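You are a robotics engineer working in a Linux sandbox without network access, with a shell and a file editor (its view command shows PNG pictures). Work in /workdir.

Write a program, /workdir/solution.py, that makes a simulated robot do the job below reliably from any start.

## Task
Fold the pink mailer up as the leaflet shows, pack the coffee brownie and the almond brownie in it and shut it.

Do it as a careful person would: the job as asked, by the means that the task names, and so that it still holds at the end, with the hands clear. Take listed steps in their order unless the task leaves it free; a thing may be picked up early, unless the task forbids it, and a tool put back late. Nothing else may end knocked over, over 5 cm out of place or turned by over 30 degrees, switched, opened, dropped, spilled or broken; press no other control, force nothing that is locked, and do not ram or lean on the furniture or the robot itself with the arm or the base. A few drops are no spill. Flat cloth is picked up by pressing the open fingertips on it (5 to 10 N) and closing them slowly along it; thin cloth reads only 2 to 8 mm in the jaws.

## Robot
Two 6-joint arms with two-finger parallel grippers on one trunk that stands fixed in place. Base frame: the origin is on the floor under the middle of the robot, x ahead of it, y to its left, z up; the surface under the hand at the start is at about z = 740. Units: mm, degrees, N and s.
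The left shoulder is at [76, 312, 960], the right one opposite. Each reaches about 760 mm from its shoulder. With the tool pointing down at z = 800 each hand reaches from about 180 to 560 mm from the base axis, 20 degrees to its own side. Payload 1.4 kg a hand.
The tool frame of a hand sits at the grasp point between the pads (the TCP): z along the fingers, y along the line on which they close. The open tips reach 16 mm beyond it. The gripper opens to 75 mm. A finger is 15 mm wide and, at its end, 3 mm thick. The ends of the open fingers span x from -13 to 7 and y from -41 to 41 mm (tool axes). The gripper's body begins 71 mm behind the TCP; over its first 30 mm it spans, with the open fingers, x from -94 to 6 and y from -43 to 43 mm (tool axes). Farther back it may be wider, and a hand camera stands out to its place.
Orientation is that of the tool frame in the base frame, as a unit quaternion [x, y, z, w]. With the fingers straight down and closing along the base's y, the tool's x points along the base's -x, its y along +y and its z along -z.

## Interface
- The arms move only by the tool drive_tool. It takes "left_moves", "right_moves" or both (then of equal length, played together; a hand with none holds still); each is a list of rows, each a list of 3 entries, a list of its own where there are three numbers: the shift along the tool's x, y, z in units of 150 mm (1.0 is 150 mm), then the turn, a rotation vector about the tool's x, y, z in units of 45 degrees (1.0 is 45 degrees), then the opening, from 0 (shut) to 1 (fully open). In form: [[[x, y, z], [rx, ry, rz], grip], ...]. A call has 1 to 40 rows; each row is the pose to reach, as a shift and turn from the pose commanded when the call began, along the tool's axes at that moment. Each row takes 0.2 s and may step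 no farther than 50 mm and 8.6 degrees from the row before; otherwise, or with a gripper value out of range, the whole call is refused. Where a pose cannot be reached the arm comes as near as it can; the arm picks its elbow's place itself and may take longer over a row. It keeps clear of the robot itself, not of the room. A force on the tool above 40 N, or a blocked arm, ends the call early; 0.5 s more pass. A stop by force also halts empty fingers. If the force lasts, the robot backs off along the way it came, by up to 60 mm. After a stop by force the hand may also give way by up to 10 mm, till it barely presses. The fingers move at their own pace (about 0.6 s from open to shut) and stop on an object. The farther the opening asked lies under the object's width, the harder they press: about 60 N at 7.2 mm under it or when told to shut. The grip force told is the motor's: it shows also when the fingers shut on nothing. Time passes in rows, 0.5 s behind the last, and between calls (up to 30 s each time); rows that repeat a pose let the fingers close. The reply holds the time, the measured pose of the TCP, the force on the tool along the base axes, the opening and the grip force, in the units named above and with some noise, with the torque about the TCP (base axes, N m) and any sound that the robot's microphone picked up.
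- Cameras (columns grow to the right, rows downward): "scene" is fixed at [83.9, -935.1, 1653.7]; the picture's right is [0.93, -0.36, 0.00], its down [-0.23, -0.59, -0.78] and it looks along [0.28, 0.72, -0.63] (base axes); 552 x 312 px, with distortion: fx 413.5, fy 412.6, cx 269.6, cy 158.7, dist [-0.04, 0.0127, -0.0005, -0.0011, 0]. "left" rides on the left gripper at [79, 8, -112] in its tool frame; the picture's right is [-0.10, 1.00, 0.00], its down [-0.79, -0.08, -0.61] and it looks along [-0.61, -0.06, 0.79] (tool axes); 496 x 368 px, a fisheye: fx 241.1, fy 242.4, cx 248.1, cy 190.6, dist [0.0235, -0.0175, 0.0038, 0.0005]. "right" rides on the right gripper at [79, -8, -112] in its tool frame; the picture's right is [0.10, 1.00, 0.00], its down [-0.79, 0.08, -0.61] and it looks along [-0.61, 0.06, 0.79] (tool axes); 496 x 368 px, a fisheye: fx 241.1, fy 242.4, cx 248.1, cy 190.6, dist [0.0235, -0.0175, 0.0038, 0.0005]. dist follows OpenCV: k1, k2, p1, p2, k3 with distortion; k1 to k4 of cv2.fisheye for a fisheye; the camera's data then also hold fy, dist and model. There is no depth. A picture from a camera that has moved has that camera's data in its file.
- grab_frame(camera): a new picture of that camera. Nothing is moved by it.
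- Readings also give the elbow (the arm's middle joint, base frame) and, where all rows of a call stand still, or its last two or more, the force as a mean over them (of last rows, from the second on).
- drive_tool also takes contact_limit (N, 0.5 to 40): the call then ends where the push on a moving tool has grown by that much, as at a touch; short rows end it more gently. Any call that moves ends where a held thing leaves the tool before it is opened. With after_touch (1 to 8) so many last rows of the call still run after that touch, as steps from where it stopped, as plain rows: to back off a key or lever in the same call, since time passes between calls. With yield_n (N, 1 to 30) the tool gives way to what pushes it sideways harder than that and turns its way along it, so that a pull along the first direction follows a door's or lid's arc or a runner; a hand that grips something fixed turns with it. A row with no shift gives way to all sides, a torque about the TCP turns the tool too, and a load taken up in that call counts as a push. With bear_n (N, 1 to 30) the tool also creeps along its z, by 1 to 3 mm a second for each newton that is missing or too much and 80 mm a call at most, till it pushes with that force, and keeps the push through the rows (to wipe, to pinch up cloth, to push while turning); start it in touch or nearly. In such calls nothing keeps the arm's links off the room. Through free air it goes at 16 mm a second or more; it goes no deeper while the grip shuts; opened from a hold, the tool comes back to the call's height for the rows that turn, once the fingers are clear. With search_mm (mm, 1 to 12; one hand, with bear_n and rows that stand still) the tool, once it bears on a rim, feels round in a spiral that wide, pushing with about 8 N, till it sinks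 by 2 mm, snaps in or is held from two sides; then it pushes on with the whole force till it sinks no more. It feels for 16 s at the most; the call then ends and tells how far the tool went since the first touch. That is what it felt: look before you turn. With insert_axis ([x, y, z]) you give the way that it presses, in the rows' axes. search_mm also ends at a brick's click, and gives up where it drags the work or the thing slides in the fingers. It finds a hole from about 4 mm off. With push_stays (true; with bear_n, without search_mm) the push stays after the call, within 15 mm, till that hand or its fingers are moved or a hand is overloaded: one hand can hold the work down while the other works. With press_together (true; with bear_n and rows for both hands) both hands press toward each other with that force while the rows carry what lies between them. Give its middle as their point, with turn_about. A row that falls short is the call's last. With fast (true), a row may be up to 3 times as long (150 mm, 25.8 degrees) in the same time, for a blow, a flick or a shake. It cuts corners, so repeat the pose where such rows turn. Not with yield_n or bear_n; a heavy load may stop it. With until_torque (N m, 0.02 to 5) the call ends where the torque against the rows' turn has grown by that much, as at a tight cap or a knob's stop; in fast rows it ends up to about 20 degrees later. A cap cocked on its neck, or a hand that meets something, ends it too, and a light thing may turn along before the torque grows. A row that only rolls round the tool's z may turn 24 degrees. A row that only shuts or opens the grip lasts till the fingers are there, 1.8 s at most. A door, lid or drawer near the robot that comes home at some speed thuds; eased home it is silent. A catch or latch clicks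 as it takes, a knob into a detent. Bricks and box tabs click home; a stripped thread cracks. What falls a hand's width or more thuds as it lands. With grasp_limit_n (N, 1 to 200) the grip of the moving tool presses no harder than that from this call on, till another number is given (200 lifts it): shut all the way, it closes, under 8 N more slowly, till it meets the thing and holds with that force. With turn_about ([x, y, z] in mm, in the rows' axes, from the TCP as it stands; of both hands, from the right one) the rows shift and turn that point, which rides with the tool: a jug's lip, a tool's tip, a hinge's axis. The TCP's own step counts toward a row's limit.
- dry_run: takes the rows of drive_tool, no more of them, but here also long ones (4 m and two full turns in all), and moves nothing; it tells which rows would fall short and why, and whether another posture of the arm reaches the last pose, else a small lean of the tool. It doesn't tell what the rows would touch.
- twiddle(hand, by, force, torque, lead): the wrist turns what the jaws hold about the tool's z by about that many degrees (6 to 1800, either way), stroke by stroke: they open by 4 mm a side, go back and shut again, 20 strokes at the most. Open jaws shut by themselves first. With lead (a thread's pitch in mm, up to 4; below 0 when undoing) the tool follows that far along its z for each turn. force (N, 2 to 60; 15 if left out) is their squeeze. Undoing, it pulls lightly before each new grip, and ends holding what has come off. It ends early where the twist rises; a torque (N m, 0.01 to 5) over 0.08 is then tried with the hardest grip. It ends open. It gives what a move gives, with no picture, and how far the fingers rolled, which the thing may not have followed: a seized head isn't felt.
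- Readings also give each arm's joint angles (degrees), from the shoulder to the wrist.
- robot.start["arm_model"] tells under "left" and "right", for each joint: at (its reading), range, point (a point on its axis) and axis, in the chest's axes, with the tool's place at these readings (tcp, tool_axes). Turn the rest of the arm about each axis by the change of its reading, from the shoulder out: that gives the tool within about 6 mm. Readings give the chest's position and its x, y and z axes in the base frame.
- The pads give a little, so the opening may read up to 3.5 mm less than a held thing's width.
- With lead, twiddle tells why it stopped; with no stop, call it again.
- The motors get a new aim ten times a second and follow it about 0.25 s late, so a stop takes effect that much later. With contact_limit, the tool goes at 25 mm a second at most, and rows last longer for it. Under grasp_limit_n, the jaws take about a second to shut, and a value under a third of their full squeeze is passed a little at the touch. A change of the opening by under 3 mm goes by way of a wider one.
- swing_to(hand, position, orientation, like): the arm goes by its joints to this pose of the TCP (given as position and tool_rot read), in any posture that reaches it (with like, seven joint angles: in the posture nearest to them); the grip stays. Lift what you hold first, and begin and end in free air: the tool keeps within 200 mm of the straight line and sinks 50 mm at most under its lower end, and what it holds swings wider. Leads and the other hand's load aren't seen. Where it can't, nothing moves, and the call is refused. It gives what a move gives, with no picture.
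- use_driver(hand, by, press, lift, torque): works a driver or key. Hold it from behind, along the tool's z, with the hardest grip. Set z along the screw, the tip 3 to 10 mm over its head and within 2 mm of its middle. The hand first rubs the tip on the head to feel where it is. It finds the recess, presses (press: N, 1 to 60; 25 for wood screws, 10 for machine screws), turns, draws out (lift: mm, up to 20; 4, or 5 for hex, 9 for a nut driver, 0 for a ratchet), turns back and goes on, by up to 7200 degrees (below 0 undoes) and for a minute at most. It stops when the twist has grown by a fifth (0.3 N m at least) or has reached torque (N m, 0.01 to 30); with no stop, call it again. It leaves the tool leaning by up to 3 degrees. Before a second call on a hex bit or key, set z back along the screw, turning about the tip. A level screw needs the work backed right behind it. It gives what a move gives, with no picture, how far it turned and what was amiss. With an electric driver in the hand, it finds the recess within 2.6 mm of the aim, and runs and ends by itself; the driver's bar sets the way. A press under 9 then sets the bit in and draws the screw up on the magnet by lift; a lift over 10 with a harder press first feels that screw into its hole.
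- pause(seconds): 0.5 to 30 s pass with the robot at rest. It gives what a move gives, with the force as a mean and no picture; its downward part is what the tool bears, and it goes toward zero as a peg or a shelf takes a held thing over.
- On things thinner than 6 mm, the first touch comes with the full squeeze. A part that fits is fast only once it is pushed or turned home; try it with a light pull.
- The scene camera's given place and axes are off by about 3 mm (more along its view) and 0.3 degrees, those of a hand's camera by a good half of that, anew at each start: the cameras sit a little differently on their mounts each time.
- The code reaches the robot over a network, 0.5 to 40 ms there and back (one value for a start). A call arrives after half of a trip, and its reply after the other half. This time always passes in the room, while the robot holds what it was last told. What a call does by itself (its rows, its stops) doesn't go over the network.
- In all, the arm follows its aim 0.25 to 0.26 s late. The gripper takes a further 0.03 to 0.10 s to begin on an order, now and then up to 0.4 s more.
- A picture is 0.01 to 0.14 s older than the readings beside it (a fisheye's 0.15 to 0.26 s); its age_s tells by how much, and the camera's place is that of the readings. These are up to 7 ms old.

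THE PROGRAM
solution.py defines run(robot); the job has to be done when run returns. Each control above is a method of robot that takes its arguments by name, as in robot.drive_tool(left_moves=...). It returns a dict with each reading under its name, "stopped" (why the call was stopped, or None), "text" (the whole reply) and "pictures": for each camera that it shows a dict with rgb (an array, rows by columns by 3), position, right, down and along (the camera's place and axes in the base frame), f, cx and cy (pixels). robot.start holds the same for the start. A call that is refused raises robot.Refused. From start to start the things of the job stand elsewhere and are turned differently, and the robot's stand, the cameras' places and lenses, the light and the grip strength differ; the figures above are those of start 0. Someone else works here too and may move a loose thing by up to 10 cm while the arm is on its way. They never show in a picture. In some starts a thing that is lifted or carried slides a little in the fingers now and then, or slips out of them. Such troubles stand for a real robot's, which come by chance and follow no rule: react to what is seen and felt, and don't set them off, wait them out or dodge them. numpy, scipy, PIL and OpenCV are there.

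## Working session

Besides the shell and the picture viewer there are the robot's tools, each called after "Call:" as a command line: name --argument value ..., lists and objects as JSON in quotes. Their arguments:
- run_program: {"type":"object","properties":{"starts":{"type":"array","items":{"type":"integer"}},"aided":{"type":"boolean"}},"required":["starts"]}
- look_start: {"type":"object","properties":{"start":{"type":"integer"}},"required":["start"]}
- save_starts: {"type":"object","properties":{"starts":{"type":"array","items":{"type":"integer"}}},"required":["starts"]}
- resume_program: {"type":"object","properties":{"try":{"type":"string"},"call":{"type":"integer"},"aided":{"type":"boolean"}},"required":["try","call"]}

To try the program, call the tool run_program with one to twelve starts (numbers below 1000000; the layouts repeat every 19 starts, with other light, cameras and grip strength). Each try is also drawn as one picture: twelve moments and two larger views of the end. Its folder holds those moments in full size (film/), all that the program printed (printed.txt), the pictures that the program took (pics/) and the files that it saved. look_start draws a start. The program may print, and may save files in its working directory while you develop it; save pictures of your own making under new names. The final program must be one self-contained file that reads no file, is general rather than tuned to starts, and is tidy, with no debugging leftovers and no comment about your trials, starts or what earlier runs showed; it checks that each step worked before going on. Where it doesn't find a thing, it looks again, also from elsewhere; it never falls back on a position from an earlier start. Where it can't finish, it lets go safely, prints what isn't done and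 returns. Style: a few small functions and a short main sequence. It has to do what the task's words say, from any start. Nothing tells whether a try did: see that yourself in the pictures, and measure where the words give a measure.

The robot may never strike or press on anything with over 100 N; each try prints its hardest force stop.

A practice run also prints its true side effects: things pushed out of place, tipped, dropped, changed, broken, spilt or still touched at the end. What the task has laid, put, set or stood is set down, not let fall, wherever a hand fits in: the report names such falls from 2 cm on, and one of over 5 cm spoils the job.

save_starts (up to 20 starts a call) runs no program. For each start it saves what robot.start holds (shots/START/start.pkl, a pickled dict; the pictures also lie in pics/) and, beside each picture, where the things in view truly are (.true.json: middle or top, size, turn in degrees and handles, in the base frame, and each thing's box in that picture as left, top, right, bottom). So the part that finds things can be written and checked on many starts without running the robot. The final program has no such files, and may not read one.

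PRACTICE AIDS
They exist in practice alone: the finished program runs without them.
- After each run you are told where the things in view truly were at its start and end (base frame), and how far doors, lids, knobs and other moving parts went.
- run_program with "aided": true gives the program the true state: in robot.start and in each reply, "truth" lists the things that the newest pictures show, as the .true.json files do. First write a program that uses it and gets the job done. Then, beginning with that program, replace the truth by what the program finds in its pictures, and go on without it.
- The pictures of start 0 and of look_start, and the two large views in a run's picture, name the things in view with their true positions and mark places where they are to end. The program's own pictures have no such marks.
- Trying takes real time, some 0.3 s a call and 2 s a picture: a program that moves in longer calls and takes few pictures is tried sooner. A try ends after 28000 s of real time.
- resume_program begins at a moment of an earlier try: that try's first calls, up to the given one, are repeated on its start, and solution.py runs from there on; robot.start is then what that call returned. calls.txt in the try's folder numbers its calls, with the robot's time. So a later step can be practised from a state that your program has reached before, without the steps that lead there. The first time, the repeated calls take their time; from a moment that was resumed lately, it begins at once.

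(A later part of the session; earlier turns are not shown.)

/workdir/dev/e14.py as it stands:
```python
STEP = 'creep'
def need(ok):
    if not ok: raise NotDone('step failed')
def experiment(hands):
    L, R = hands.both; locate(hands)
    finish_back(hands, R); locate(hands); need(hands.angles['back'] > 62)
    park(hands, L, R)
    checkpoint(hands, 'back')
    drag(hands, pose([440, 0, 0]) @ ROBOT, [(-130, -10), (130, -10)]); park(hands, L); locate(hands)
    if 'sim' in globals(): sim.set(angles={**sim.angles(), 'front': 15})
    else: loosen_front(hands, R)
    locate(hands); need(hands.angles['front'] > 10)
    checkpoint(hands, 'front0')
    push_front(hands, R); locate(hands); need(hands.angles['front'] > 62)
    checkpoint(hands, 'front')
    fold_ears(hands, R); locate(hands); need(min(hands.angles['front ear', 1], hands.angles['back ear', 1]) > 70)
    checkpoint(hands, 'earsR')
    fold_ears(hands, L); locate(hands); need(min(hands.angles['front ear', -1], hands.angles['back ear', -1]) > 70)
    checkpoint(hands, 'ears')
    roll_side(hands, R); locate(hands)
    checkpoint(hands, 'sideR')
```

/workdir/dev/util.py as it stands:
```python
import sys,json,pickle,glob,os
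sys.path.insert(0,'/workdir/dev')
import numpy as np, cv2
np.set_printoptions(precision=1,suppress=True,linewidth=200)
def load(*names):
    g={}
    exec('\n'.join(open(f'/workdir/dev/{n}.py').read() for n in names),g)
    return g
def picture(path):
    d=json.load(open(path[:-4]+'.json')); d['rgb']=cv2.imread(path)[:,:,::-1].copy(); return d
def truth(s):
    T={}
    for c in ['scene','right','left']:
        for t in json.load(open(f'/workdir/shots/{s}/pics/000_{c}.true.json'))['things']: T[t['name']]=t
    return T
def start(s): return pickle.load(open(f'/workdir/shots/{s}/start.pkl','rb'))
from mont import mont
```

```bash
cd /workdir && cat dev/sim.py dev/loc.py; cat /tmp/a1.py /tmp/a2.py
```

```text
"""My own small physics model of the arms and the card, from measured values. Offers the robot's calls."""
import os,sys,pickle,copy
os.environ['MUJOCO_GL']='disable'
sys.path.insert(0,'/workdir/dev')
import mujoco
from util import *
K=load('p1_math','p2_arm','p3_cam','p4_model'); globals().update({k:K[k] for k in 'Arm pose inv apply turn turn_of PANELS folded X Y Z Rotation SHOULDER UPPER FORE CRANK WRIST WRIST_IN_TOOL FRICTION LOW HIGH sin cos unit heading nudge'.split()})
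KP=np.array([80,80,80,10,10,10.]); KD=np.array([5,5,5,1.5,1.5,1.5])
NAME={'floor':'pink mailer','front':'front wall','back':'back wall','lid':'lid','tuck':'tuck flap'}
for s,w in((1,'right'),(-1,'left')):
    for k,n in{'front ear':'front ear','back ear':'back ear','wing':'lid wing','outer':'outer wall','rim':'wall top','inner':'inner wall'}.items(): NAME[k,s]=w+' '+n
def tag(n): return n if isinstance(n,str) else ('R' if n[1]>0 else 'L')+n[0].replace(' ','_')
CREASE=dict(front=4.5,back=4.5,lid=4.1,tuck=3.9,wing=2.65,outer=2.9,rim=2.9,inner=2.9); CREASE['front ear']=CREASE['back ear']=1.44
HINGES=[n for n in PANELS if n!='floor']
def f(v,k=1e-3): return ' '.join(f'{x*k:.6g}' for x in np.ravel(v))
def quat(R): return f(np.roll(Rotation.from_matrix(R).as_quat(),1),1)
def xml(mu,mucard):
    meshes=[]
    def mesh(name,V): meshes.append(f'<mesh name="{name}" vertex="{f(V)}"/>'); return f'type="mesh" mesh="{name}"'
    def panel(n,origin):
        parent,point,axis,outline=PANELS[n]; o=np.array(outline,float); p=np.r_[point,0] if parent else np.zeros(3)
        if n[0]=='inner': o=o[abs(o[:,0])<231]
        if 'ear' in n[0]: o[:,1]=np.sign(o[:,1])*np.maximum(abs(o[:,1]),65.3)
        lo,hi=o.min(0),o.max(0)
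        if n in('floor','front','back','lid') or n[0] in('outer','rim'): g=f'type="box" pos="{f(np.r_[(lo+hi)/2,0]-p)}" size="{f(np.r_[(hi-lo)/2,1.5])}"'
        else: g=mesh(tag(n),[np.r_[q,z]-p for q in o for z in(-1.5,1.5)])
        j=f'<joint name="{tag(n)}" axis="{f(axis,1)}" stiffness="{0.72*CREASE[n if isinstance(n,str) else n[0]]*180/np.pi/1000}" frictionloss="{0.72*CREASE[n if isinstance(n,str) else n[0]]*9/1000}" solreffriction="0.004 1" solimpfriction="0.999 0.9999 0.001" damping="0.004" armature="2e-5" range="-178 178" limited="true"/>' if parent else '<joint type="free" name="floor"/>'
        return f'<body name="{tag(n)}" pos="{f(p-origin)}">{j}<geom name="{tag(n)}" class="card" {g}/>'+''.join(panel(c,p) for c in PANELS if PANELS[c][0]==n)+'</body>'
    def ring(z,s):
        lo=np.interp(-z,[-16,38,53,71],[-8,-60,-94,-94]); t=np.interp(-z,[-16,0,20,40,60,71],[3,5,11.5,21,32,32])
        return [(x,s*y,z) for x in(4,lo) for y in(0,t)]
    def arm(a,s):
        J=lambda i,ax: f'<joint name="{a}{i}" axis="{ax}" damping="{KD[i]}" armature="{0.04 if i<3 else 0.005}" frictionloss="{np.radians(FRICTION[i])*KP[i]}" solreffriction="0.004 1" solimpfriction="0.999 0.9999 0.001"/>'
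        fingers=''.join(f'<body name="{a}f{k}" gravcomp="1"><joint name="{a}f{k}" type="slide" axis="0 {k} 0" armature="0.6" damping="120" range="0 0.0375" limited="true"/>'+''.join(f'<geom name="{a}_finger{"+" if k>0 else "-"}{i}" class="hand" mass="0.02" {mesh(f"{a}f{k}{i}",ring(z0,k)+ring(z1,k))}/>' for i,(z0,z1) in enumerate([(16,0),(0,-20),(-20,-38),(-38,-71)]))+'</body>' for k in(1,-1))
        Rt=np.diag([-1.,1,-1]); e=FORE*np.array([-sin(CRANK),0,cos(CRANK)])
        return f'''<body name="{a}0" pos="{f([60,-300*s,960])}" gravcomp="1">{J(0,f"0 0 {s}")}<geom class="ghost" size="0.03" mass="0.5"/>
<body pos="{f([SHOULDER,0,0])}" gravcomp="1">{J(1,"0 1 0")}<geom name="{a}_upper" class="hand" type="capsule" size="0.034" fromto="0 0 0.02 0 0 {UPPER/1000}" mass="1.2"/>
<body pos="{f([0,0,UPPER])}" gravcomp="1">{J(2,"0 1 0")}<geom name="{a}_fore" class="hand" type="capsule" size="0.03" fromto="-0.06 0 0 {f(e)}" mass="1"/>
<body pos="{f(e)}" gravcomp="1">{J(3,"0 1 0")}<geom name="{a}_wrist" class="hand" type="capsule" size="0.034" fromto="{f([0,0,WRIST])} {f([70,0,WRIST])}" mass="0.4"/>
<body pos="{f([0,0,WRIST])}" quat="{quat(turn(Y*180)@turn(X*90*s))}" gravcomp="1">{J(4,f"{-s} 0 0")}<geom class="ghost" size="0.03" mass="0.3"/>
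<body gravcomp="1">{J(5,f"0 0 {-s}")}<geom class="ghost" size="0.03" mass="0.1"/>
<body name="{a}tool" pos="{f(-Rt@WRIST_IN_TOOL)}" quat="{quat(Rt)}" gravcomp="1">
<geom name="{a}_body" class="hand" type="box" pos="-0.044 0 -0.086" size="0.05 0.043 0.015" mass="0.3"/>
<geom name="{a}_motor" class="hand" type="cylinder" pos="-0.044 0 -0.135" size="0.031 0.035" mass="0.3"/>
<geom name="{a}_cam" class="hand" type="box" pos="0.08 0 -0.118" size="0.016 0.018 0.016" mass="0.03"/>
<geom name="{a}_bracket" class="hand" type="box" pos="0.03 0 -0.121" size="0.04 0.01 0.006" mass="0.01"/>{fingers}</body></body></body></body></body></body></body>'''
    world=panel('floor',np.zeros(3))+arm('l',-1)+arm('r',1)+''.join(f'<body name="b{i}" pos="0.4 {y} 0.75"><joint type="free" name="b{i}"/><geom name="brownie{i}" class="card" type="box" size="0.0525 0.02 0.01" mass="0.06" friction="0.5"/></body>' for i,y in enumerate((.6,-.6)))
    act=''.join(f'<position joint="{a}{i}" kp="{KP[i]}"/>' for a in'lr' for i in range(6))+''.join(f'<position joint="{a}f1" kp="33000" forcerange="-120 120" forcelimited="true"/>' for a in'lr')
    eq=''.join(f'<joint joint1="{a}f1" joint2="{a}f-1" solref="0.004 1" solimp="0.99 0.999 0.001"/>' for a in'lr')
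    ex=''.join(f'<exclude body1="floor" body2="{k}inner"/>' for k in'LR')
    return f'''<mujoco><compiler angle="degree"/><option timestep="0.002" integrator="implicitfast" cone="elliptic" impratio="5" iterations="40" tolerance="1e-7"/>
<default><geom solref="0.004 1" solimp="0.99 0.999 0.0005"/>
<default class="card"><geom density="165" friction="{mucard}" contype="1" conaffinity="15"/></default>
<default class="hand"><geom friction="{mu}" contype="2" conaffinity="9"/></default><default class="ghost"><geom contype="0" conaffinity="0" group="3"/></default></default>
<asset>{"".join(meshes)}</asset><worldbody><geom name="table" type="plane" size="2 2 1" pos="0 0 0.74" friction="0.35" contype="8" conaffinity="3"/>
<geom name="trunk" type="box" pos="0.01 0 0.82" size="0.15 0.445 0.035" contype="8" conaffinity="3"/>{world}</worldbody><contact>{ex}</contact><equality>{eq}</equality><actuator>{act}</actuator></mujoco>'''.replace('name="l_','contype="4" conaffinity="11" name="l_')
BASE=start(17)
class Sim:
    class Refused(Exception): pass
    def __init__(s,box=(410,0,-90),angles={},seed=0,noise=0.0,mu=0.7,mucard=0.4,stiff=1.0):
        s.args=dict(seed=seed,noise=noise,mu=mu,mucard=mucard,stiff=stiff); s.m=m=mujoco.MjModel.from_xml_string(xml(mu,mucard)); s.d=d=mujoco.MjData(m); r=np.random.default_rng(seed)
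        adr=lambda n: m.joint(n).qposadr[0]
        s.h=np.array([adr(tag(n)) for n in HINGES]); s.j={a:np.array([adr(f'{a[0]}{i}') for i in range(6)]) for a in('left','right')}; s.g={a:adr(a[0]+'f1') for a in s.j}
        for n in HINGES: m.joint(tag(n)).stiffness[0]*=stiff
        s.off={a:r.normal(0,0.13*noise,6) for a in s.j}
        for a in s.j:
            for i in range(6): m.joint(f'{a[0]}{i}').frictionloss[0]*=1+0.2*noise*r.uniform(-1,1)
        st={k:v for k,v in BASE.items() if k!='pictures'}; st['chest position']=[0,0,960]; st['chest axes']=np.eye(3).tolist()
        s.kin={a:Arm(st,a) for a in s.j}; s.target={a:s.kin[a].angles.copy() for a in s.j}; s.command={a:s.kin[a].reading for a in s.j}; s.grip={a:1. for a in s.j}; s.jaw={a:1. for a in s.j}; s.limit={a:60 for a in s.j}
        for a in s.j: d.qpos[s.j[a]]=np.radians(s.target[a]+s.off[a]); d.qpos[s.g[a]]=d.qpos[adr(a[0]+'f-1')]=0.0375
        s.locked={1:False,-1:False}; s.set(box,angles); s.film=[]; s.touch={}; s.start=dict(st); s.run(0.3); s.start.update(s.reply()); s.start['truth']=s.truth()
    def set(s,box=None,angles=None):
        if box is not None: s.d.qpos[:7]=[box[0]/1e3,box[1]/1e3,.7415,cos(box[2]/2),0,0,sin(box[2]/2)]
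        if angles is not None:
            a=np.array([angles.get(n,angles.get(n[0],0)) for n in HINGES],float); s.d.qpos[s.h]=np.radians(a); s.m.qpos_spring[s.h]=np.radians(np.maximum(0,a-8.5+8*np.cos(np.radians(a))*[n=='back' for n in HINGES])*(a>5))
            for k in(1,-1):
                if all(angles.get((n,k),angles.get(n,0))>85 for n in('outer','rim','inner')): s.lock(k)
        s.d.qvel[:]=0; mujoco.mj_forward(s.m,s.d)
    def lock(s,k):
        s.locked[k]=True
        for n in('outer','rim','inner'): j=s.m.joint(tag((n,k))); j.stiffness[0]=5; s.m.qpos_spring[j.qposadr[0]]=np.pi/2; j.damping[0]=0.03
    def angles(s): return dict(zip(HINGES,np.degrees(s.d.qpos[s.h])))
    def box(s): return pose(s.d.qpos[:3]*1e3,s.d.xmat[s.m.body('floor').id].reshape(3,3))
    def save(s): return pickle.dumps(dict(args=s.args,qpos=s.d.qpos,spring=s.m.qpos_spring,time=s.d.time,**{k:getattr(s,k) for k in'target command grip jaw limit locked'.split()}))
    @staticmethod
    def load(b,**args):
        c=pickle.loads(b); s=Sim(**{**c.pop('args'),**args}); s.d.qpos[:]=c.pop('qpos'); s.m.qpos_spring[:]=c.pop('spring'); s.d.time=c.pop('time'); s.d.qvel[:]=0; vars(s).update(c)
        for k in(1,-1):
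            if s.locked[k]: s.lock(k)
        mujoco.mj_forward(s.m,s.d); s.start.update(s.reply()); return s
    def contacts(s):
        out={}; F=np.zeros(6); total={'l':np.zeros(3),'r':np.zeros(3)}; B=inv(s.box())
        for i,c in enumerate(s.d.contact):
            a,b=s.m.geom(c.geom1).name,s.m.geom(c.geom2).name; mujoco.mj_contactForce(s.m,s.d,i,F); w=c.frame.reshape(3,3).T@F[:3]
            for n,k in((a,-1),(b,1)):
                if n[1]=='_': total[n[0]]+=k*w
            if F[0]>0.01 and('table' not in(a,b) or '_' in(a[1],b[1])):
                key=tuple(sorted((a,b),key=lambda n:(n[1]!='_',n))); e=out.setdefault(key,[0,np.zeros(3)]); e[0]+=F[0]; e[1]+=F[0]*apply(B,c.pos*1e3)
        return {k:(v[0],v[1]/v[0]) for k,v in out.items()},total
    def said(s,least=0.15): return ' '.join(f"{a}>{b}:{F:.1f}@{p[0]:.0f},{p[1]:.0f},{p[2]:.0f}" for(a,b),(F,p) in s.contacts()[0].items() if F>least)
    def run(s,seconds,goal=None,watch=None):
        n=int(round(seconds/0.02)); first=dict(s.target); m,d=s.m,s.d; free=np.array([not(h[0] in('outer','rim','inner') and s.locked[h[1]]) for h in HINGES])
        for i in range(1,n+1):
            for k,a in enumerate(s.j):
                if goal and a in goal: s.target[a]=first[a]+(goal[a]-first[a])*i/n
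                d.ctrl[6*k:6*k+6]=np.radians(s.target[a]+s.off[a]); s.jaw[a]+=np.clip(s.grip[a]-s.jaw[a],-.033,.033); d.ctrl[12+k]=s.jaw[a]*0.0375-(0.002 if s.jaw[a]<=0 else 0); m.actuator_forcerange[12+k]=[-2*s.limit[a],120]
            mujoco.mj_step(m,d,10)
            t=np.degrees(d.qpos[s.h]); r=np.degrees(m.qpos_spring[s.h]); r2=np.maximum(r,np.where(t>27,.575*(t-27),t-27)); r2=np.minimum(r2,np.where(t>-27,t+27,.575*(t+27))); m.qpos_spring[s.h[free]]=np.radians(r2[free])
            if i%5==0:
                A=s.angles()
                for k in(1,-1):
                    if not s.locked[k] and A['outer',k]>60:
                        p=apply(folded(('inner',k),A),[k*230.4,0,0])
                        if abs(p[0]*k-91.7)<2.2 and p[2]<3: s.lock(k); free=np.array([not(h[0] in('outer','rim','inner') and s.locked[h[1]]) for h in HINGES]); s.sound='click'
                C,total=s.contacts()
                for key,(F,p) in C.items(): s.touch[key]=max(s.touch.get(key,0),F)
                if watch and max(np.linalg.norm(total[a[0]]) for a in watch)>40: return 'stopped: the force on the tool passed its limit at 40 N'
    def reply(s,stopped=None):
        r=dict(t=round(s.d.time,1),stopped=stopped,text='heard a click' if getattr(s,'sound',None) else ''); s.sound=None; total=s.contacts()[1]
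        for k,a in enumerate(s.j):
            T=s.kin[a].forward(np.degrees(s.d.qpos[s.j[a]])-s.off[a]); r[a+'_position']=T[:3,3].tolist(); r[a+'_tool_rot']=Rotation.from_matrix(T[:3,:3]).as_quat().tolist()
            r[a+'_finger_gap']=s.d.qpos[s.g[a]]*2e3; r[a+'_contact_force']=total[a[0]].tolist(); r[a+'_grasp_force']=max(0,-s.d.actuator_force[12+k]/2)
        return r
    def drive_tool(s,left_moves=None,right_moves=None,grasp_limit_n=None,**o):
        moves={a:v for a,v in(('left',left_moves),('right',right_moves)) if v}; first=dict(s.command); stopped=None; far=False
        for a in moves:
            if grasp_limit_n: s.limit[a]=min(60,grasp_limit_n)
        for i in range(len(next(iter(moves.values())))):
            goal={}
            for a in moves:
                p,w,s.grip[a]=moves[a][i]; s.command[a]=first[a]@pose(np.array(p)*150,turn(np.array(w)*45)); goal[a]=np.clip(s.kin[a].inverse(s.command[a]),LOW-3,HIGH+3)
            stopped=s.run(0.2,goal,moves)
            if s.every and i%s.every==0: s.snap()
            if stopped:
                for a in s.j: s.target[a]=np.degrees(s.d.qpos[s.j[a]])-s.off[a]; s.command[a]=s.kin[a].forward(s.target[a])
                break
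        s.run(0.4); return s.reply(stopped)
    every=0
    def swing_to(s,hand,position,orientation):
        s.command[hand]=pose(position,Rotation.from_quat(orientation).as_matrix()); s.run(0.4,{hand:s.kin[hand].inverse(s.command[hand])}); return s.reply()
    def pause(s,seconds): s.run(seconds); return s.reply()
    def truth(s):
        B=s.box(); A=s.angles(); out=[dict(name='pink mailer',centre=B[:3,3].round().tolist(),yaw=round(heading(B[:3,0]),1),tilt=round(np.degrees(np.arccos(min(1,B[2,2])))))]
        for n in HINGES:
            T=B@folded(n,A); o=np.array(PANELS[n][3]); out.append(dict(name='pink mailer '+NAME[n],now=A[n],centre=apply(T,np.r_[(o.min(0)+o.max(0))/2,0]).tolist(),pivot=apply(T,np.r_[PANELS[n][1],0]).tolist(),axis=(T[:3,:3]@PANELS[n][2]).tolist()))
        for i,n in enumerate(('coffee brownie','almond brownie')):
            b=s.d.body(f'b{i}'); out.append(dict(name=n,centre=(b.xpos*1e3).tolist(),yaw=heading(b.xmat.reshape(3,3)[:,0]),tilt=np.degrees(np.arccos(min(1,b.xmat[8])))))
        return out
    def grab_frame(s,camera): r=s.reply(); r['truth']=s.truth(); r['pictures']={camera:dict(rgb=np.zeros((2,2,3),np.uint8),f=1,cx=0,cy=0,right=X,down=Y,along=Z,position=[0,0,0])}; return r
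    def snap(s,label=''): s.film.append((label,s.d.qpos.copy()))
    def render(s,qpos=None,eye=(500,-420,380),at=(0,0,45),size=(330,250),span=430,frame=None):
        d=mujoco.MjData(s.m); d.qpos[:]=s.d.qpos if qpos is None else qpos; mujoco.mj_kinematics(s.m,d)
        B=frame if frame is not None else pose(d.qpos[:3]*1e3,turn(Z*heading(d.xmat[s.m.body('floor').id].reshape(3,3)[:,0]))); e,a=apply(B,eye),apply(B,at); z=unit(a-e); x=unit(np.cross(z,Z)); y=np.cross(z,x); w,h=size
        u,v=np.meshgrid(np.arange(w)-w/2,np.arange(h)-h/2); V=z*(np.linalg.norm(a-e)*w/span)+u[...,None]*x+v[...,None]*y; V=(V/np.linalg.norm(V,axis=2,keepdims=True)).reshape(-1,3)
        g=np.zeros(len(V),np.int32); D=np.zeros(len(V)); N=np.zeros(len(V)*3); groups=s.m.geom_group.copy()
        for i in range(s.m.ngeom):
            if s.m.geom(i).name.endswith(('trunk','upper','fore')): s.m.geom_group[i]=3
        mujoco.mj_multiRay(s.m,d,e/1e3,V.ravel(),np.array([1,1,1,0,0,0],np.uint8),1,-1,g,D,N,len(V),10); s.m.geom_group[:]=groups
        def colour(n): return (215,225,230) if n=='table' else (120,190,120) if n[:2]=='l_' else (220,150,100) if n[:2]=='r_' else (90,200,240) if 'ear' in n or 'wing' in n else (80,110,150) if 'brownie' in n else (230,150,230) if 'inner' in n or 'tuck' in n else (170,150,250)
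        C=np.array([colour(s.m.geom(i).name+'  ') if s.m.geom(i).name!='table' else (215,225,230) for i in range(s.m.ngeom)]+[(255,255,255)],float)
        im=(C[g]*(0.6+0.4*abs(N.reshape(-1,3)@unit(B[:3,:3]@[.45,-.25,.85])))[:,None]).reshape(h,w,3); g=g.reshape(h,w); im[1:][g[1:]!=g[:-1]]*=.55; im[:,1:][g[:,1:]!=g[:,:-1]]*=.55
        return im.astype(np.uint8)
    def sheet(s,frames=None,cols=4,out='/workdir/v/m.png',**view):
        ims=[]
        for label,q in frames or s.film: im=s.render(q,**view); cv2.putText(im,label[:40],(3,13),0,0.45,(0,0,0),1); ims.append(im)
        mont(ims,1,cols,out)
"""helpers to run solution pieces on my own model"""
import sys,glob,time; sys.path.insert(0,'/workdir/dev')
from sim import *
def program():
    G={}; exec(compile(''.join(open(f).read() for f in sorted(glob.glob('/workdir/dev/p[0-9]*_*.py')))+open('/workdir/dev/harness.py').read(),'prog','exec'),G); G['STEP']=False; return G
def setup(sim,G=None,quiet=False,park=True):
    G=G or program(); G['log']=(lambda *a:None) if quiet else print; hands=G['begin'](sim); hands.box=pose(np.r_[sim.box()[:2,3],741.5],turn(Z*heading(sim.box()[:3,0])))
    def report(hands,tag,cam=None):
        sim.snap(tag)
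        if quiet: return
        hands.robot.note(dict(truth=sim.truth())); B=inv(hands.box)
        print(f'{tag}:',G['angles'](hands.robot),*[f'| {a.name[0]} off{B[:3,:3]@(apply(a.place,a.point)-apply(a.aim,a.point))} g{a.gap:.0f}' for a in hands.both if a.place[2,3]<860],'\n      ',sim.said())
    G['report']=report; G['checkpoint']=lambda *a: None
    if park: hands.place(*[G['Path'](a).jaws(0).swing(G['spot']([330,380,170])) for a in hands.both],within=9)
    return G,hands
import multiprocessing as mp
def short(A,least=3):
    return ' '.join(f'{tag(n).replace("_ear","E").replace("front","F").replace("back","B")}={A[n]:.0f}' for n in HINGES if abs(A[n])>least)
def limits(G,hands,sim):
    """watches commanded rows for joint limits, the trunk and the other arm"""
    worst=sim.worst=dict(limit=99,told=999,trunk=999); row=G['Arm'].row
    def watched(a,q,*r):
        T=row(a,q,*r); a.told=a.inverse(T); a.k=getattr(a,'k',0)+1
        worst['limit']=min(worst['limit'],(q-LOW).min(),(HIGH-q).min(),q[2]-21)
        if a.k%3==0:
            A=a.balls(a.told,a.grip*75)[7:]; worst['trunk']=min(worst['trunk'],(np.linalg.norm(np.maximum(0,abs(A[:,:3]-[10,0,820])-[150,445,35]),axis=1)-A[:,3]).min())
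        a.trail=getattr(a,'trail',[])+[(a.told,a.grip)]
        return T
    G['Arm'].row=watched; play=G['Hands'].play
    def played(h,*p,**o):
        for a in h.both: a.trail=[(getattr(a,'told',a.q),a.grip)]
        r=play(h,*p,**o); n=max(len(a.trail) for a in h.both)
        for i in list(range(1,n,2))+[n-1]: worst['told']=min(worst['told'],G['clearance'](*[a.balls(a.trail[min(i,len(a.trail)-1)][0],a.trail[min(i,len(a.trail)-1)][1]*75) for a in h.both]))
        if not r: sim.stops=getattr(sim,'stops',0)+1
        return r
    G['Hands'].play=played
def world(seed,box,angles,noise=1.0,code='',quiet=True):
    r=np.random.default_rng(seed+1000); k=noise if seed else 0
    A={n:(lambda a:a+(r.normal(0,1.5)*k if 5<abs(a)<88 else 0))(angles.get(n,angles.get(n[0],0))) for n in HINGES}
    sim=Sim(np.array(box)+k*r.normal(0,[5,5,1.5]),A,seed,k,mu=0.7+0.15*k*r.uniform(-1,1),mucard=0.45+0.12*k*r.uniform(-1,1),stiff=1+0.1*k*r.uniform(-1,1))
    G=program(); exec(code,G); G,hands=setup(sim,G,quiet); limits(G,hands,sim)
    def locate(h,guess=None):
        h.box=pose(np.r_[sim.box()[:2,3]+k*r.normal(0,1.2,2),741.5],turn(Z*(heading(sim.box()[:3,0])+k*r.normal(0,.4))))
        h.angles={n:a+k*r.normal(0,1.5) for n,a in sim.angles().items()}
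    G['locate']=locate; locate(hands); sim.touch={}; sim.t0=sim.d.time; sim.b0=sim.box(); G['sim']=sim
    return sim,G,hands
def summary(sim,hide=()):
    T={}
    for(a,b),F in sim.touch.items():
        if a[1]=='_' and F>1: k=a.rstrip('+-0123')+'>'+b; T[k]=max(T.get(k,0),F)
    D=inv(sim.b0)@sim.box()
    return f"{short(sim.angles())} | moved {D[0,3]:.0f},{D[1,3]:.0f},{heading(D[:3,0]):.0f} {'LOCK'*sum(sim.locked.values())} {'STOP'*getattr(sim,'stops',0)} t{sim.d.time-sim.t0:.0f} "+' '.join(f'{k}{v:.0f}' for k,v in sim.worst.items() if v<dict(limit=1,told=25,trunk=35)[k])+' | '+' '.join(f'{k}:{F:.0f}' for k,F in T.items() if k not in hide)
def _one(a):
    seed,box,angles,noise,code,hide=a; sim,G,hands=world(seed,box,angles,noise,code)
    try: G['step'](hands)
    except G['NotDone'] as e: return f'{seed}: NOTDONE {e} '+summary(sim,hide)
    return f'{seed}: '+getattr(sim,'note','')+summary(sim,hide)
def trials(code,box,angles,seeds=range(6),noise=1.0,hide=()):
    with mp.Pool(2) as p:
        for line in p.imap(_one,[(s,box,angles,noise,code,hide) for s in seeds]): print(line[:260])
def show(code,box,angles,seed=0,noise=1.0,**view):
    sim,G,hands=world(seed,box,angles,noise,code,quiet=False); G['STEP']=True
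    try: G['step'](hands)
    except G['NotDone'] as e: print('NOTDONE',e)
    print(summary(sim)); sim.sheet(**view); return sim
def trace(sim,every=2,least=0.3,skip=()):
    """prints contacts as they change"""
    run=sim.run; st=dict(n=0,last=None)
    def traced(seconds,*a,**k):
        r=run(seconds,*a,**k); st['n']+=1; C={k:v for k,v in sim.contacts()[0].items() if v[0]>least and not any(k[0].startswith(x) for x in skip)}; keys=frozenset((a.rstrip('0123'),b) for a,b in C)
        if keys!=st['last'] or(keys and st['n']%every==0): print(f'  t{sim.d.time-sim.t0:.1f}',short(sim.angles()),'|',' '.join(f"{a}>{b}:{F:.1f}@{p[0]:.0f},{p[1]:.0f},{p[2]:.0f}" for(a,b),(F,p) in C.items()))
        st['last']=keys; return r
    sim.run=traced
import sys; sys.path.insert(0,'/workdir/dev')
from loc import *
code=open('/workdir/dev/e14.py').read().replace("'creep'","0")+'\nstep=experiment'
trials(code,(401,-13,-90),{'back':40,'inner':16},range(4),hide=('l_finger>floor','r_finger>floor','l_finger>front','r_finger>back','r_finger>front','l_finger>Louter','r_finger>Router'))
import sys; sys.path.insert(0,'/workdir/dev')
from loc import *
code=open('/workdir/dev/e14.py').read().replace("'creep'","0")+'\nstep=experiment'
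sim,G,hands=world(0,(401,-13,-90),{'back':40,'inner':16},code=code)
def report(h,t,c=None):
    print(f'{t}: t{sim.d.time-sim.t0:.0f}',summary(sim)[:250]); sim.touch={}; sim.worst.update(limit=99,told=999,trunk=999); sim.snap(t)
    if t.startswith('0 101'): raise SystemExit
G['report']=report; G['step'](hands)
```

```bash
cd /workdir && cat dev/geo.py dev/pics.py dev/util.py dev/e1.py; ls runs v; ls shots/17 shots/17/pics
```

```text
"""design helpers: hand surface points against the card's panels"""
import sys,pickle; sys.path.insert(0,'/workdir/dev')
from util import *
G=load('p1_math','p2_arm','p3_cam','p4_model'); globals().update(G)
def thick(z): return np.interp(-z,[-16,0,20,40,60],[3,5,11.5,21,32])
def hand_points(gap):
    P=[];N=[]
    for z in np.arange(16,-61,-4.):
        lo=np.interp(-z,[-16,38,53],[-8,-60,-100])
        for x in np.linspace(4,lo,max(3,int((4-lo)/6))):
            for s in(1,-1):
                for y in(0,thick(z)): P.append((x,s*(gap/2+y),z)); N.append('finger')
    for x in np.linspace(-94,6,15):
        for y in np.linspace(-43,43,13):
            for z in(-71,-81,-91,-101):
                P.append((x,y,z)); N.append('body')
    for a in range(0,360,30):
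        for z in range(-100,-200,-15): P.append((-44+30*cos(a),30*sin(a),z)); N.append('motor')
    for x in(64,80,96):
        for y in(-18,0,18):
            for z in(-102,-118,-134): P.append((x,y,z)); N.append('cam')
    for x in range(4,64,8): P.append((x,0,-121)); N.append('cam')
    return np.array(P,float),np.array(N)
def panel_dist(name,angles,P):
    q=apply(inv(folded(name,angles)),P); o=np.array(PANELS[name][3],float); a=o; b=np.roll(o,-1,0); e=b-a
    d=q[:,None,:2]-a; t=np.clip((d*e).sum(2)/((e*e).sum(1)+1e-9),0,1); dd=np.linalg.norm(d-t[...,None]*e,axis=2).min(1)
    cross=((a[:,1]>q[:,None,1])!=(b[:,1]>q[:,None,1]))&(q[:,None,0]<a[:,0]+(q[:,None,1]-a[:,1])*e[:,0]/(e[:,1]+1e-12))
    return np.hypot(np.where(cross.sum(1)%2,0,dd),q[:,2])-1.5
def near(T,gap,angles,skip=(),limit=10):
    """T in the box frame"""
    P,N=hand_points(gap); P=apply(T,P); out={}
    for n in PANELS:
        if n in skip: continue
        d=panel_dist(n,angles,P)
        if d.min()<limit: out[n if isinstance(n,str) else n[0]+('R' if n[1]>0 else 'L')]=f'{N[d.argmin()]}{d.min():.0f}'
    m=(N!='finger')|(hand_points(gap)[0][:,2]<-5)
    if P[m,2].min()<limit: out['table']=f'{N[m][P[m,2].argmin()]}{P[m,2].min()+1.5:.0f}'
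    return out
ST=start(17); L,R=Arm(ST,'left'),Arm(ST,'right')
def box_at(x,y,yaw): return pose([x,y,741.5],turn(Z*(yaw-90)))
def tool(p,along,camera,tip=TIP):
    Rm=facing(along,camera); return pose(np.asarray(p,float)-Rm@np.asarray(tip,float),Rm)
def trunk(arm,T,gap=0):
    A=arm.balls(arm.joints_for(T),gap)[7:]; return (np.linalg.norm(np.maximum(0,abs(A[:,:3]-[10,0,820])-[150,445,35]),axis=1)-A[:,3]).min()
def aimed(lean,yaw,cam=-Y):
    """hand's top leans towards +u by lean, then the whole hand is yawed about z"""
    Rm=turn(Z*yaw); return Rm@np.array([-sin(lean),0,-cos(lean)]),Rm@np.asarray(cam,float)
def mir(T): return np.diag([-1.,1,1,1])@T@np.diag([1.,-1,1,1])
def lean(u,v): return unit([-np.tan(np.radians(u)),-np.tan(np.radians(v)),-1])
def both(box,TL,TR,gl=0,gr=0): return clearance(L.balls(L.joints_for(box@TL),gl),R.balls(R.joints_for(box@TR),gr))
def key(T,tip=TIP): return T@pose(-np.asarray(tip,float))
CORNER=np.array([4.,0,16])
#!/usr/bin/env python3
"""pics.py run scale cols n1 n2 ... [crop=l,t,r,b]: montage of the program's pictures by call number"""
import sys; sys.path.insert(0,'/workdir/dev')
from util import *
S=pickle.load(open(glob.glob(f'/workdir/runs/{sys.argv[1]}*/shots.pkl')[0],'rb')); crop=None; ims=[]
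for a in sys.argv[4:]:
    if a.startswith('crop='): crop=list(map(int,a[5:].split(',')))
for a in sys.argv[4:]:
    if a.isdigit():
        s=min(S,key=lambda s:abs(s['n']-int(a))); im=s['pic']['rgb'][:,:,::-1].copy()
        if crop and s['cam']=='scene': im=im[crop[1]:crop[3],crop[0]:crop[2]].copy()
        cv2.putText(im,str(s['n']),(3,12),0,0.4,(0,255,255),1); ims.append(im)
mont(ims,float(sys.argv[2]),int(sys.argv[3]))
import sys,json,pickle,glob,os
sys.path.insert(0,'/workdir/dev')
import numpy as np, cv2
np.set_printoptions(precision=1,suppress=True,linewidth=200)
def load(*names):
    g={}
    exec('\n'.join(open(f'/workdir/dev/{n}.py').read() for n in names),g)
    return g
def picture(path):
    d=json.load(open(path[:-4]+'.json')); d['rgb']=cv2.imread(path)[:,:,::-1].copy(); return d
def truth(s):
    T={}
    for c in ['scene','right','left']:
        for t in json.load(open(f'/workdir/shots/{s}/pics/000_{c}.true.json'))['things']: T[t['name']]=t
    return T
def start(s): return pickle.load(open(f'/workdir/shots/{s}/start.pkl','rb'))
from mont import mont
def at(hands, p, along=-Z, camera=-Y):
    """tool pose with the fingertips at p in the box frame"""
    R = facing(along, camera); return hands.box @ pose(np.asarray(p, float) - R @ TIP, R)
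def park(arm): return pose([250, -430 * arm.side, 930], facing(-Z, -X))
def experiment(hands):
    L, R = hands.both; hands.box = true_box(hands.robot)
    hands.place(Path(L).jaws(0).swing(park(L)), Path(R).jaws(0).swing(park(R)), within=9)
    for arm in hands.both:
        s = arm.side
        for p, along, cam in [((s*60,0,150),(0,0,-1),(0,-1,0)), ((s*150,20,110),(-s*.5,0,-1),(s,-.5,0)), ((s*40,-60,110),(0,.6,-1),(0,-1,0)), ((-s*30,60,100),(-s*.3,.2,-1),(-s*.3,-1,0)),((s*90,110,110),(-s*.1,.1,-1),(s,.2,0)), ((s*120,-30,100),(s*.2,-.1,-1),(s*.5,-1,0))]:
            T = at(hands, p, along, cam)
            if arm.room(T) < 0: log('skip', p, arm.joints_for(T)); continue
            n = hands.robot.n; hands.place(Path(arm).swing(T).wait(2)); before = arm.place; short = arm.q - arm.angles
            ok = sight(hands, arm, hands.box); log(arm.name, ok, 'calls', hands.robot.n - n - 1, 'short', short, 'change', apart(before, arm.place))
        log(arm.error); log(arm.drag)
        hands.place(Path(arm).swing(park(arm)), within=9)
    checkpoint(hands, 'cal')
    # side views of the right gripper
    hands.place(Path(R).swing(at(hands, (30, 0, 60), -Z, (0, -1, 0))), Path(L).swing(at(hands, (-130, 0, 60), (1, 0, -.8), (0, 0, 1))) if L.room(at(hands, (-130, 0, 60), (1, 0, -.8), (0, 0, 1))) > 0 else Path(L).swing(at(hands, (-130, 0, 60), -Z, (-1, 0, 0))))
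    report(hands, 'side', 'left')
    hands.place(Path(R).swing(at(hands, (30, 0, 60), -Z, (1, 0, 0)))); report(hands, 'side', 'left')
    hands.place(Path(R).swing(at(hands, (30, 0, 60), -Z, (0, -1, 0))), Path(L).swing(park(L)))
    # stiffness
    hands.place(Path(R).to(at(hands, (30, 0, 8))))
    for F in [(0,0,0), (0,0,-5), (0,0,-10), (0,0,-15), (0,0,-20), (0,0,-15), (0,0,-10), (0,0,-5), (0,0,0)]:
        hands.play(Path(R).to(at(hands, (30, 0, 1.5)), push=F, pace=4).wait(3)); report(hands, f'press {F}')
        log('     ', R.inverse(R.command) - R.angles, hands.reply['right_moment'])
    hands.place(Path(R).by(Z * 80))
runs:
002_start17
003_start17
003_start4
003_start6
004_start17
004_start4
005_start17
006_start17
007_start17
008_start17
009_start17
010_start17
011_start17
012_start17
013_start17
014_start17
015_start17
016_start17
017_start17
018_start17
019_start17
020_start17
021_start17

v:
0_left.png
0_right.png
0_scene.png
a.png
all_scene.png
b.png
leaf.png
m.png
m2.png
tex.png
views.pkl
shots/17:
pics
start.pkl

shots/17/pics:
000_left.json
000_left.png
000_left.true.json
000_right.json
000_right.png
000_right.true.json
000_scene.json
000_scene.png
000_scene.true.json
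```

View /workdir/v/all_scene.png

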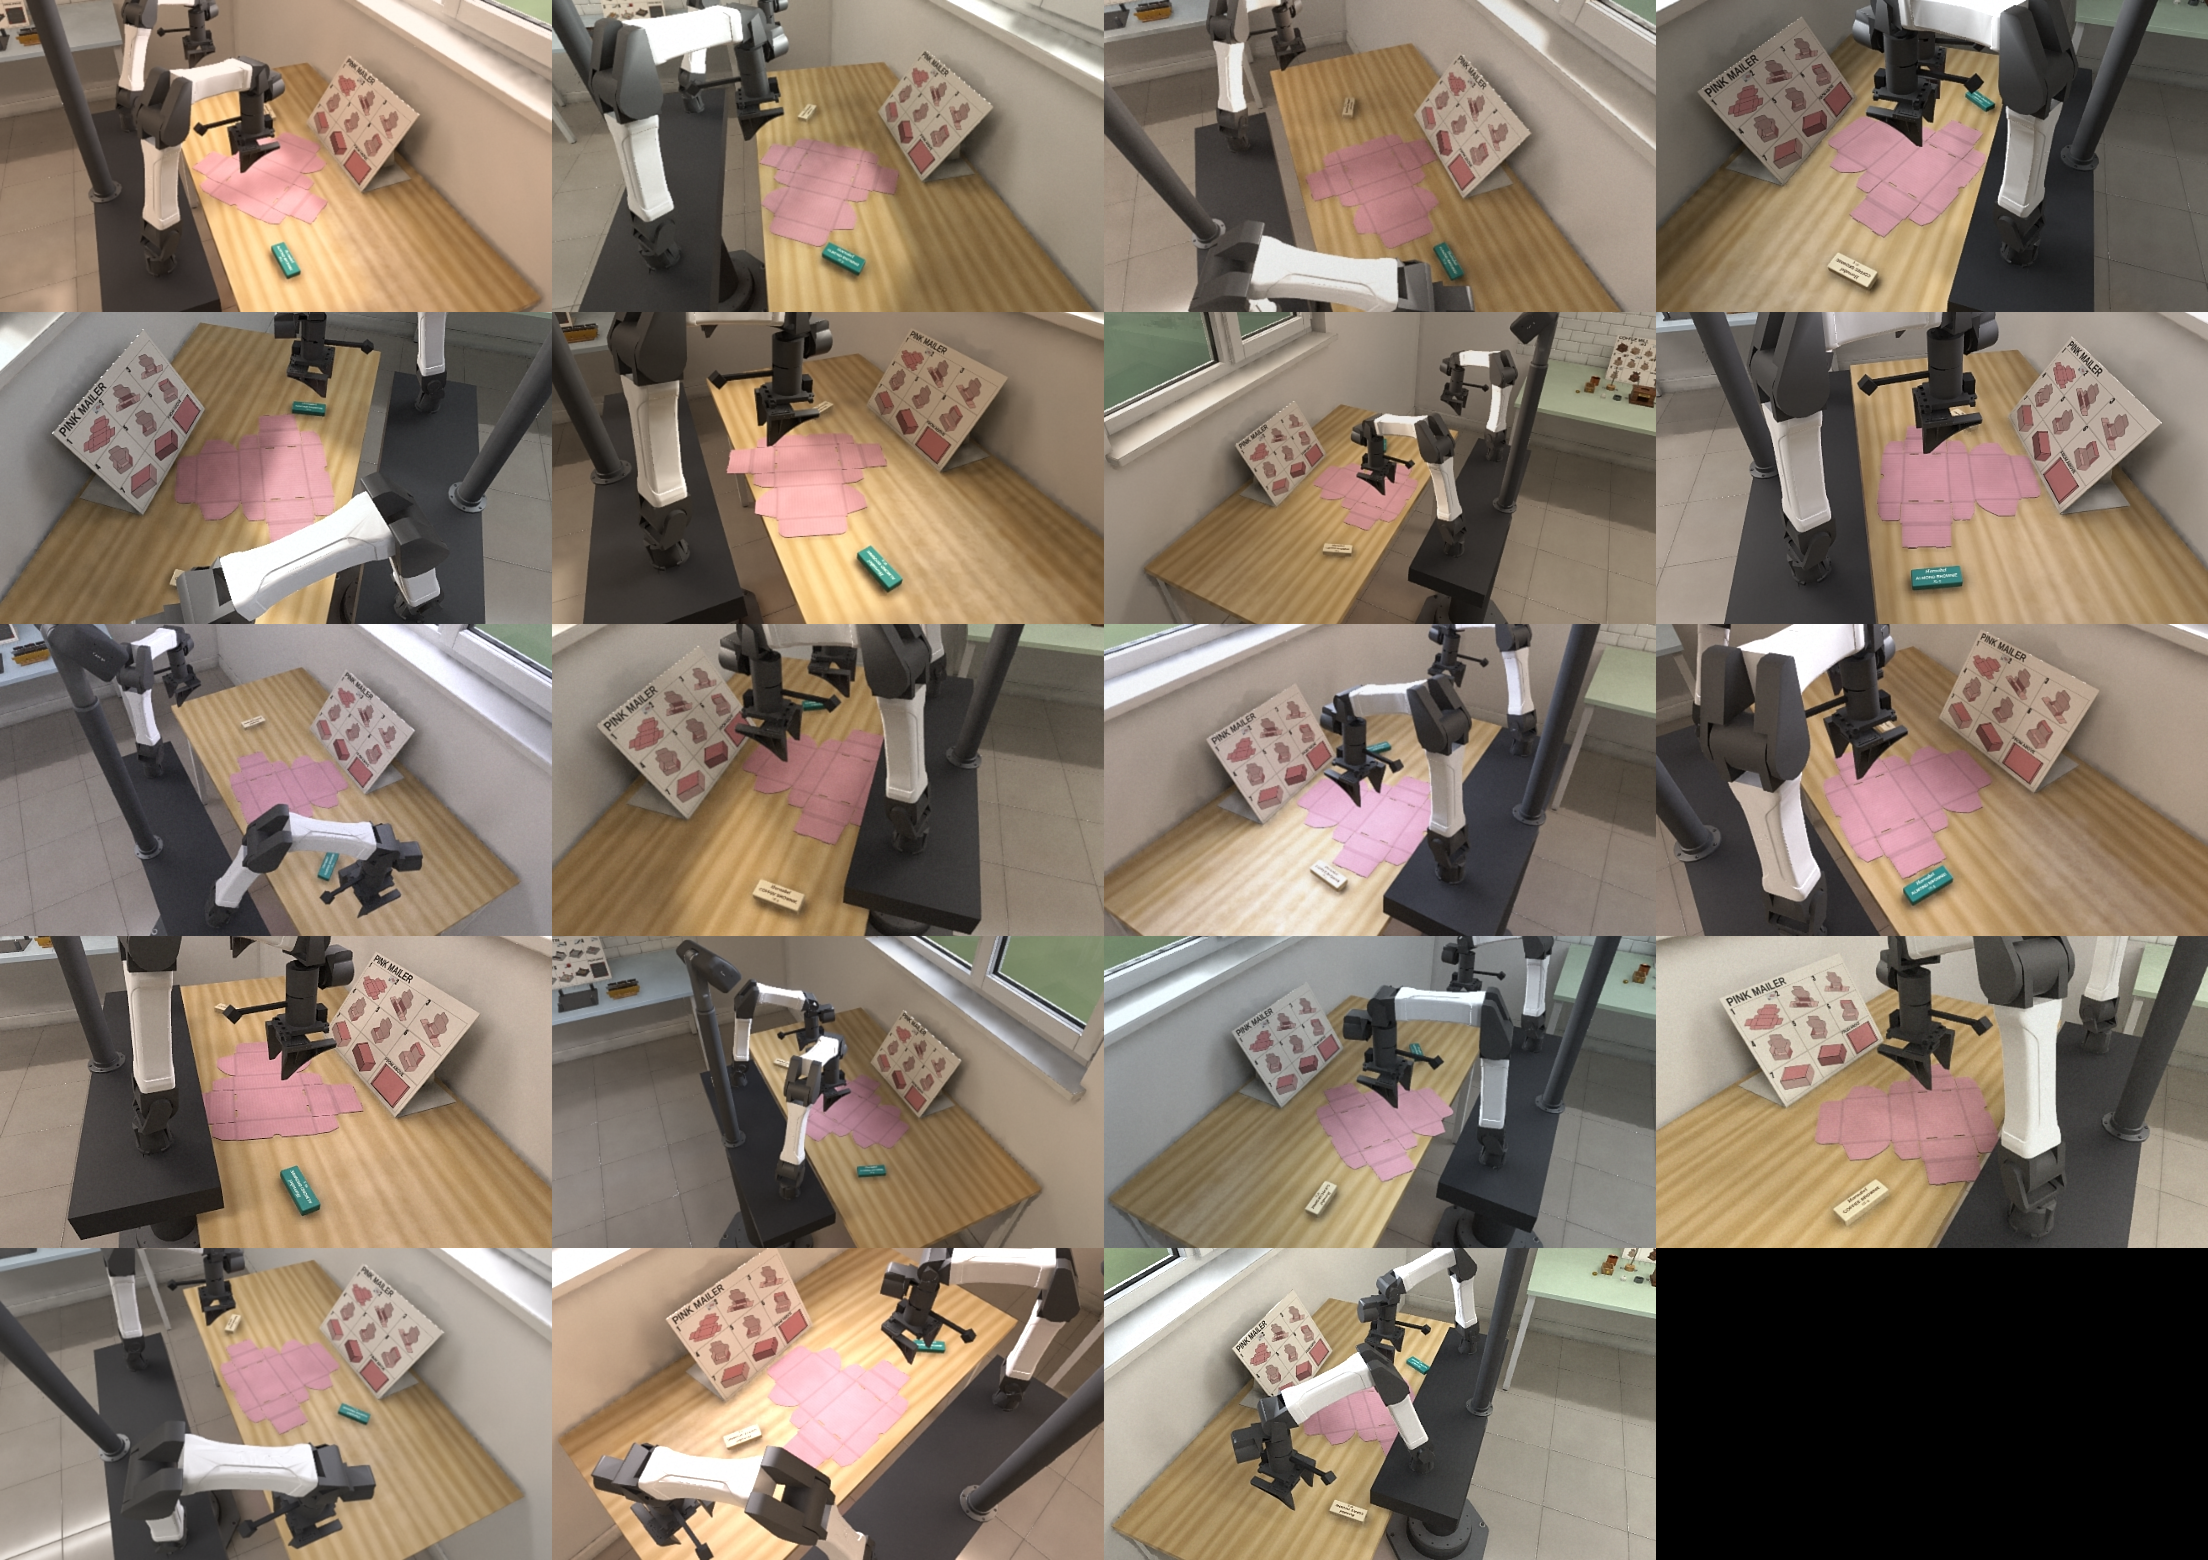

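View /workdir/v/leaf.png

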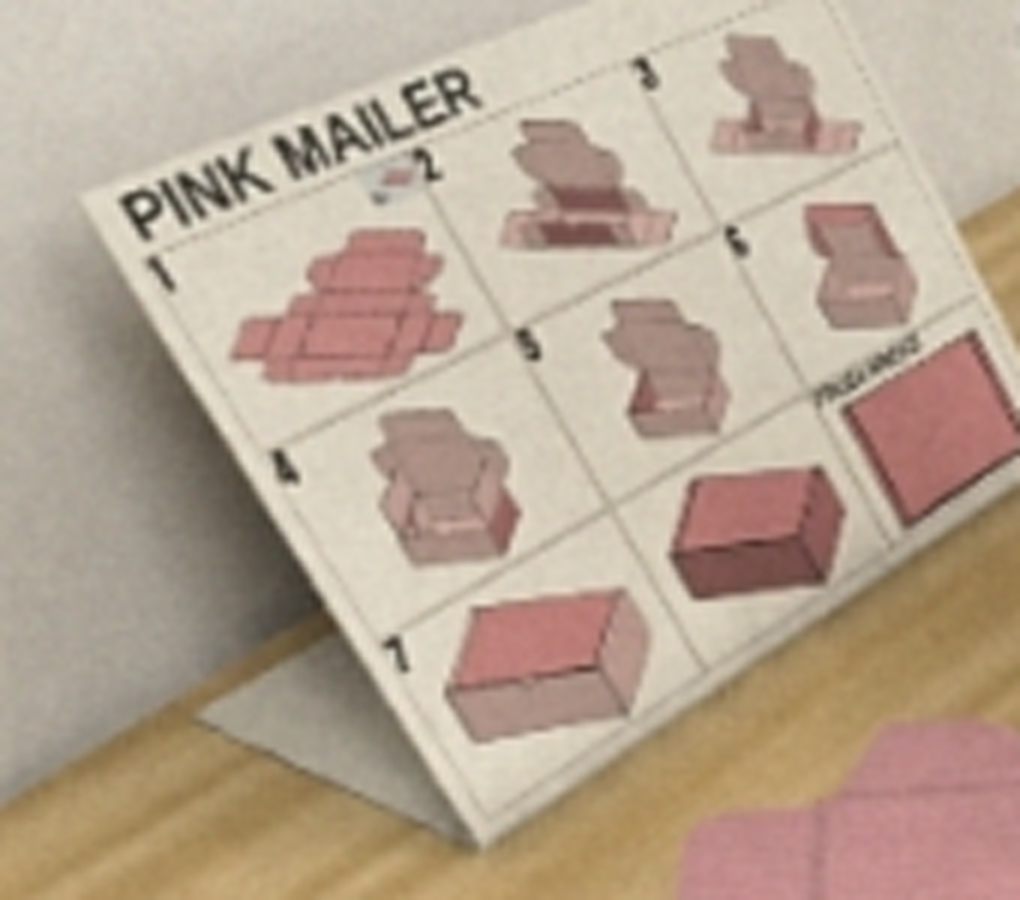

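```bash
cd /workdir && time python3 /tmp/a1.py; time python3 /tmp/a2.py
```

```text
0: F=73 B=52 lid=-3 RFE=84 RBE=77 Router=7 Rrim=37 Rinner=59 LFE=84 LBE=81 Linner=4 | moved -11,36,3   t195 limit1 | r_finger>Rwing:1 r_finger>Rback_ear:3 r_finger>Rfront_ear:37 l_finger>table:6 l_finger>Lback_ear:3 l_finger>Lfront_ear:3 r_finger>Rinner:45
1: NOTDONE step failed F=62 B=55 lid=-4 RFE=87 RBE=81 Rinner=6 LFE=84 LBE=55 Linner=4 | moved -12,48,-0  STOP t150 limit0 | r_finger>Rback_ear:5 r_finger>Rwing:1 r_finger>Rfront_ear:3 l_finger>table:44 l_finger>Lback_ear:4 l_finger>Lfront_ear:4
2: F=67 B=52 RFE=81 RBE=67 LFE=84 LBE=81 Linner=6 | moved -17,46,-0   t197 limit-7 | r_finger>Rwing:1 r_finger>Rback_ear:9 r_finger>Rfront_ear:38 l_finger>table:4 l_finger>Lback_ear:3 l_finger>Lfront_ear:3 r_finger>Rinner:20
3: F=67 B=53 lid=-5 RFE=82 RBE=69 LFE=85 LBE=80 | moved -7,33,-0   t196 limit-7 trunk28 | r_finger>Rwing:3 r_finger>Rback_ear:12 r_finger>Rfront_ear:37 l_finger>table:5 l_finger>Lback_ear:3 l_finger>Lfront_ear:3 r_finger>Rinner:23
back top: t22 B=139 lid=-18 Rinner=14 Linner=14 | moved -0,-0,-0   t22  | l_finger>front:18 r_finger>Rwing:1 r_finger>Rback_ear:3 r_finger>back:11
back free: t30 B=69 RBE=5 Rwing=6 Rinner=13 Linner=13 | moved -0,-1,-0   t30 limit1 | l_finger>front:12 r_finger>back:10 r_finger>Rback_ear:1
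dragged: t44 B=64 RBE=5 Rwing=5 Rinner=12 Linner=12 | moved -10,31,0   t44  | r_finger>Router:26 l_finger>Louter:16
corrected: t45 B=64 RBE=5 Rwing=5 Rinner=12 Linner=12 | moved -10,31,0   t45  | r_finger>Router:6 l_finger>Louter:9
front top: t69 F=140 B=60 RFE=-3 RBE=4 Rwing=4 Rinner=10 LFE=-3 Linner=10 | moved -10,32,0   t69  | r_finger>Router:5 l_finger>Louter:9 l_finger>floor:14 r_finger>front:10
front free: t75 F=73 B=60 RFE=-3 RBE=4 Rwing=4 Rinner=9 LFE=-3 Linner=9 | moved -10,32,0   t75  | l_finger>floor:13 r_finger>front:9
back ear top: t94 F=71 B=46 RBE=150 Rinner=8 Linner=8 | moved -10,32,0   t94  | l_finger>Louter:12 r_finger>Rback_ear:2
back ear free: t98 F=71 B=47 RBE=79 Rinner=8 Linner=8 | moved -10,32,0   t98  | r_finger>Rback_ear:1 l_finger>Louter:12
front ear top: t106 F=65 B=47 RFE=162 RBE=79 Rinner=7 Linner=7 | moved -10,32,0   t106  | l_finger>Louter:12 r_finger>Rfront_ear:2
front ear free: t110 F=65 B=47 RFE=87 RBE=79 Rinner=7 Linner=7 | moved -10,32,0   t110  | r_finger>Rfront_ear:2 l_finger>Louter:12
back ear top: t136 F=65 B=51 RFE=93 RBE=78 Rinner=6 LBE=156 Linner=6 | moved -10,33,0   t136  | l_finger>Louter:12 r_finger>Rfront_ear:2 r_finger>Rback_ear:3 r_finger>Router:24 l_finger>table:6 l_finger>Lback_ear:3
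back ear free: t140 F=65 B=49 RFE=93 RBE=78 Rinner=6 LBE=83 Linner=6 | moved -10,33,0   t140  | l_finger>Lback_ear:2 r_finger>Router:12
front ear top: t148 F=65 B=49 RFE=93 RBE=77 Rinner=6 LFE=162 LBE=83 Linner=6 | moved -10,33,0   t148  | r_finger>Rfront_ear:1 r_finger>Router:12 l_finger>Lfront_ear:3
front ear free: t151 F=65 B=49 RFE=93 RBE=77 Rinner=5 LFE=87 LBE=83 Linner=6 | moved -10,33,0   t151  | l_finger>Lfront_ear:2 r_finger>Router:12
0 101 36 75: t177 F=65 B=50 RFE=86 RBE=76 Rrim=64 Rinner=73 LFE=85 LBE=82 Linner=5 | moved -21,37,2   t177  | r_finger>Router:12 l_finger>floor:28 r_finger>Rinner:15
real	0m46.549s
user	1m27.097s
sys	0m0.253s

real	0m22.055s
user	0m21.966s
sys	0m0.104s
```

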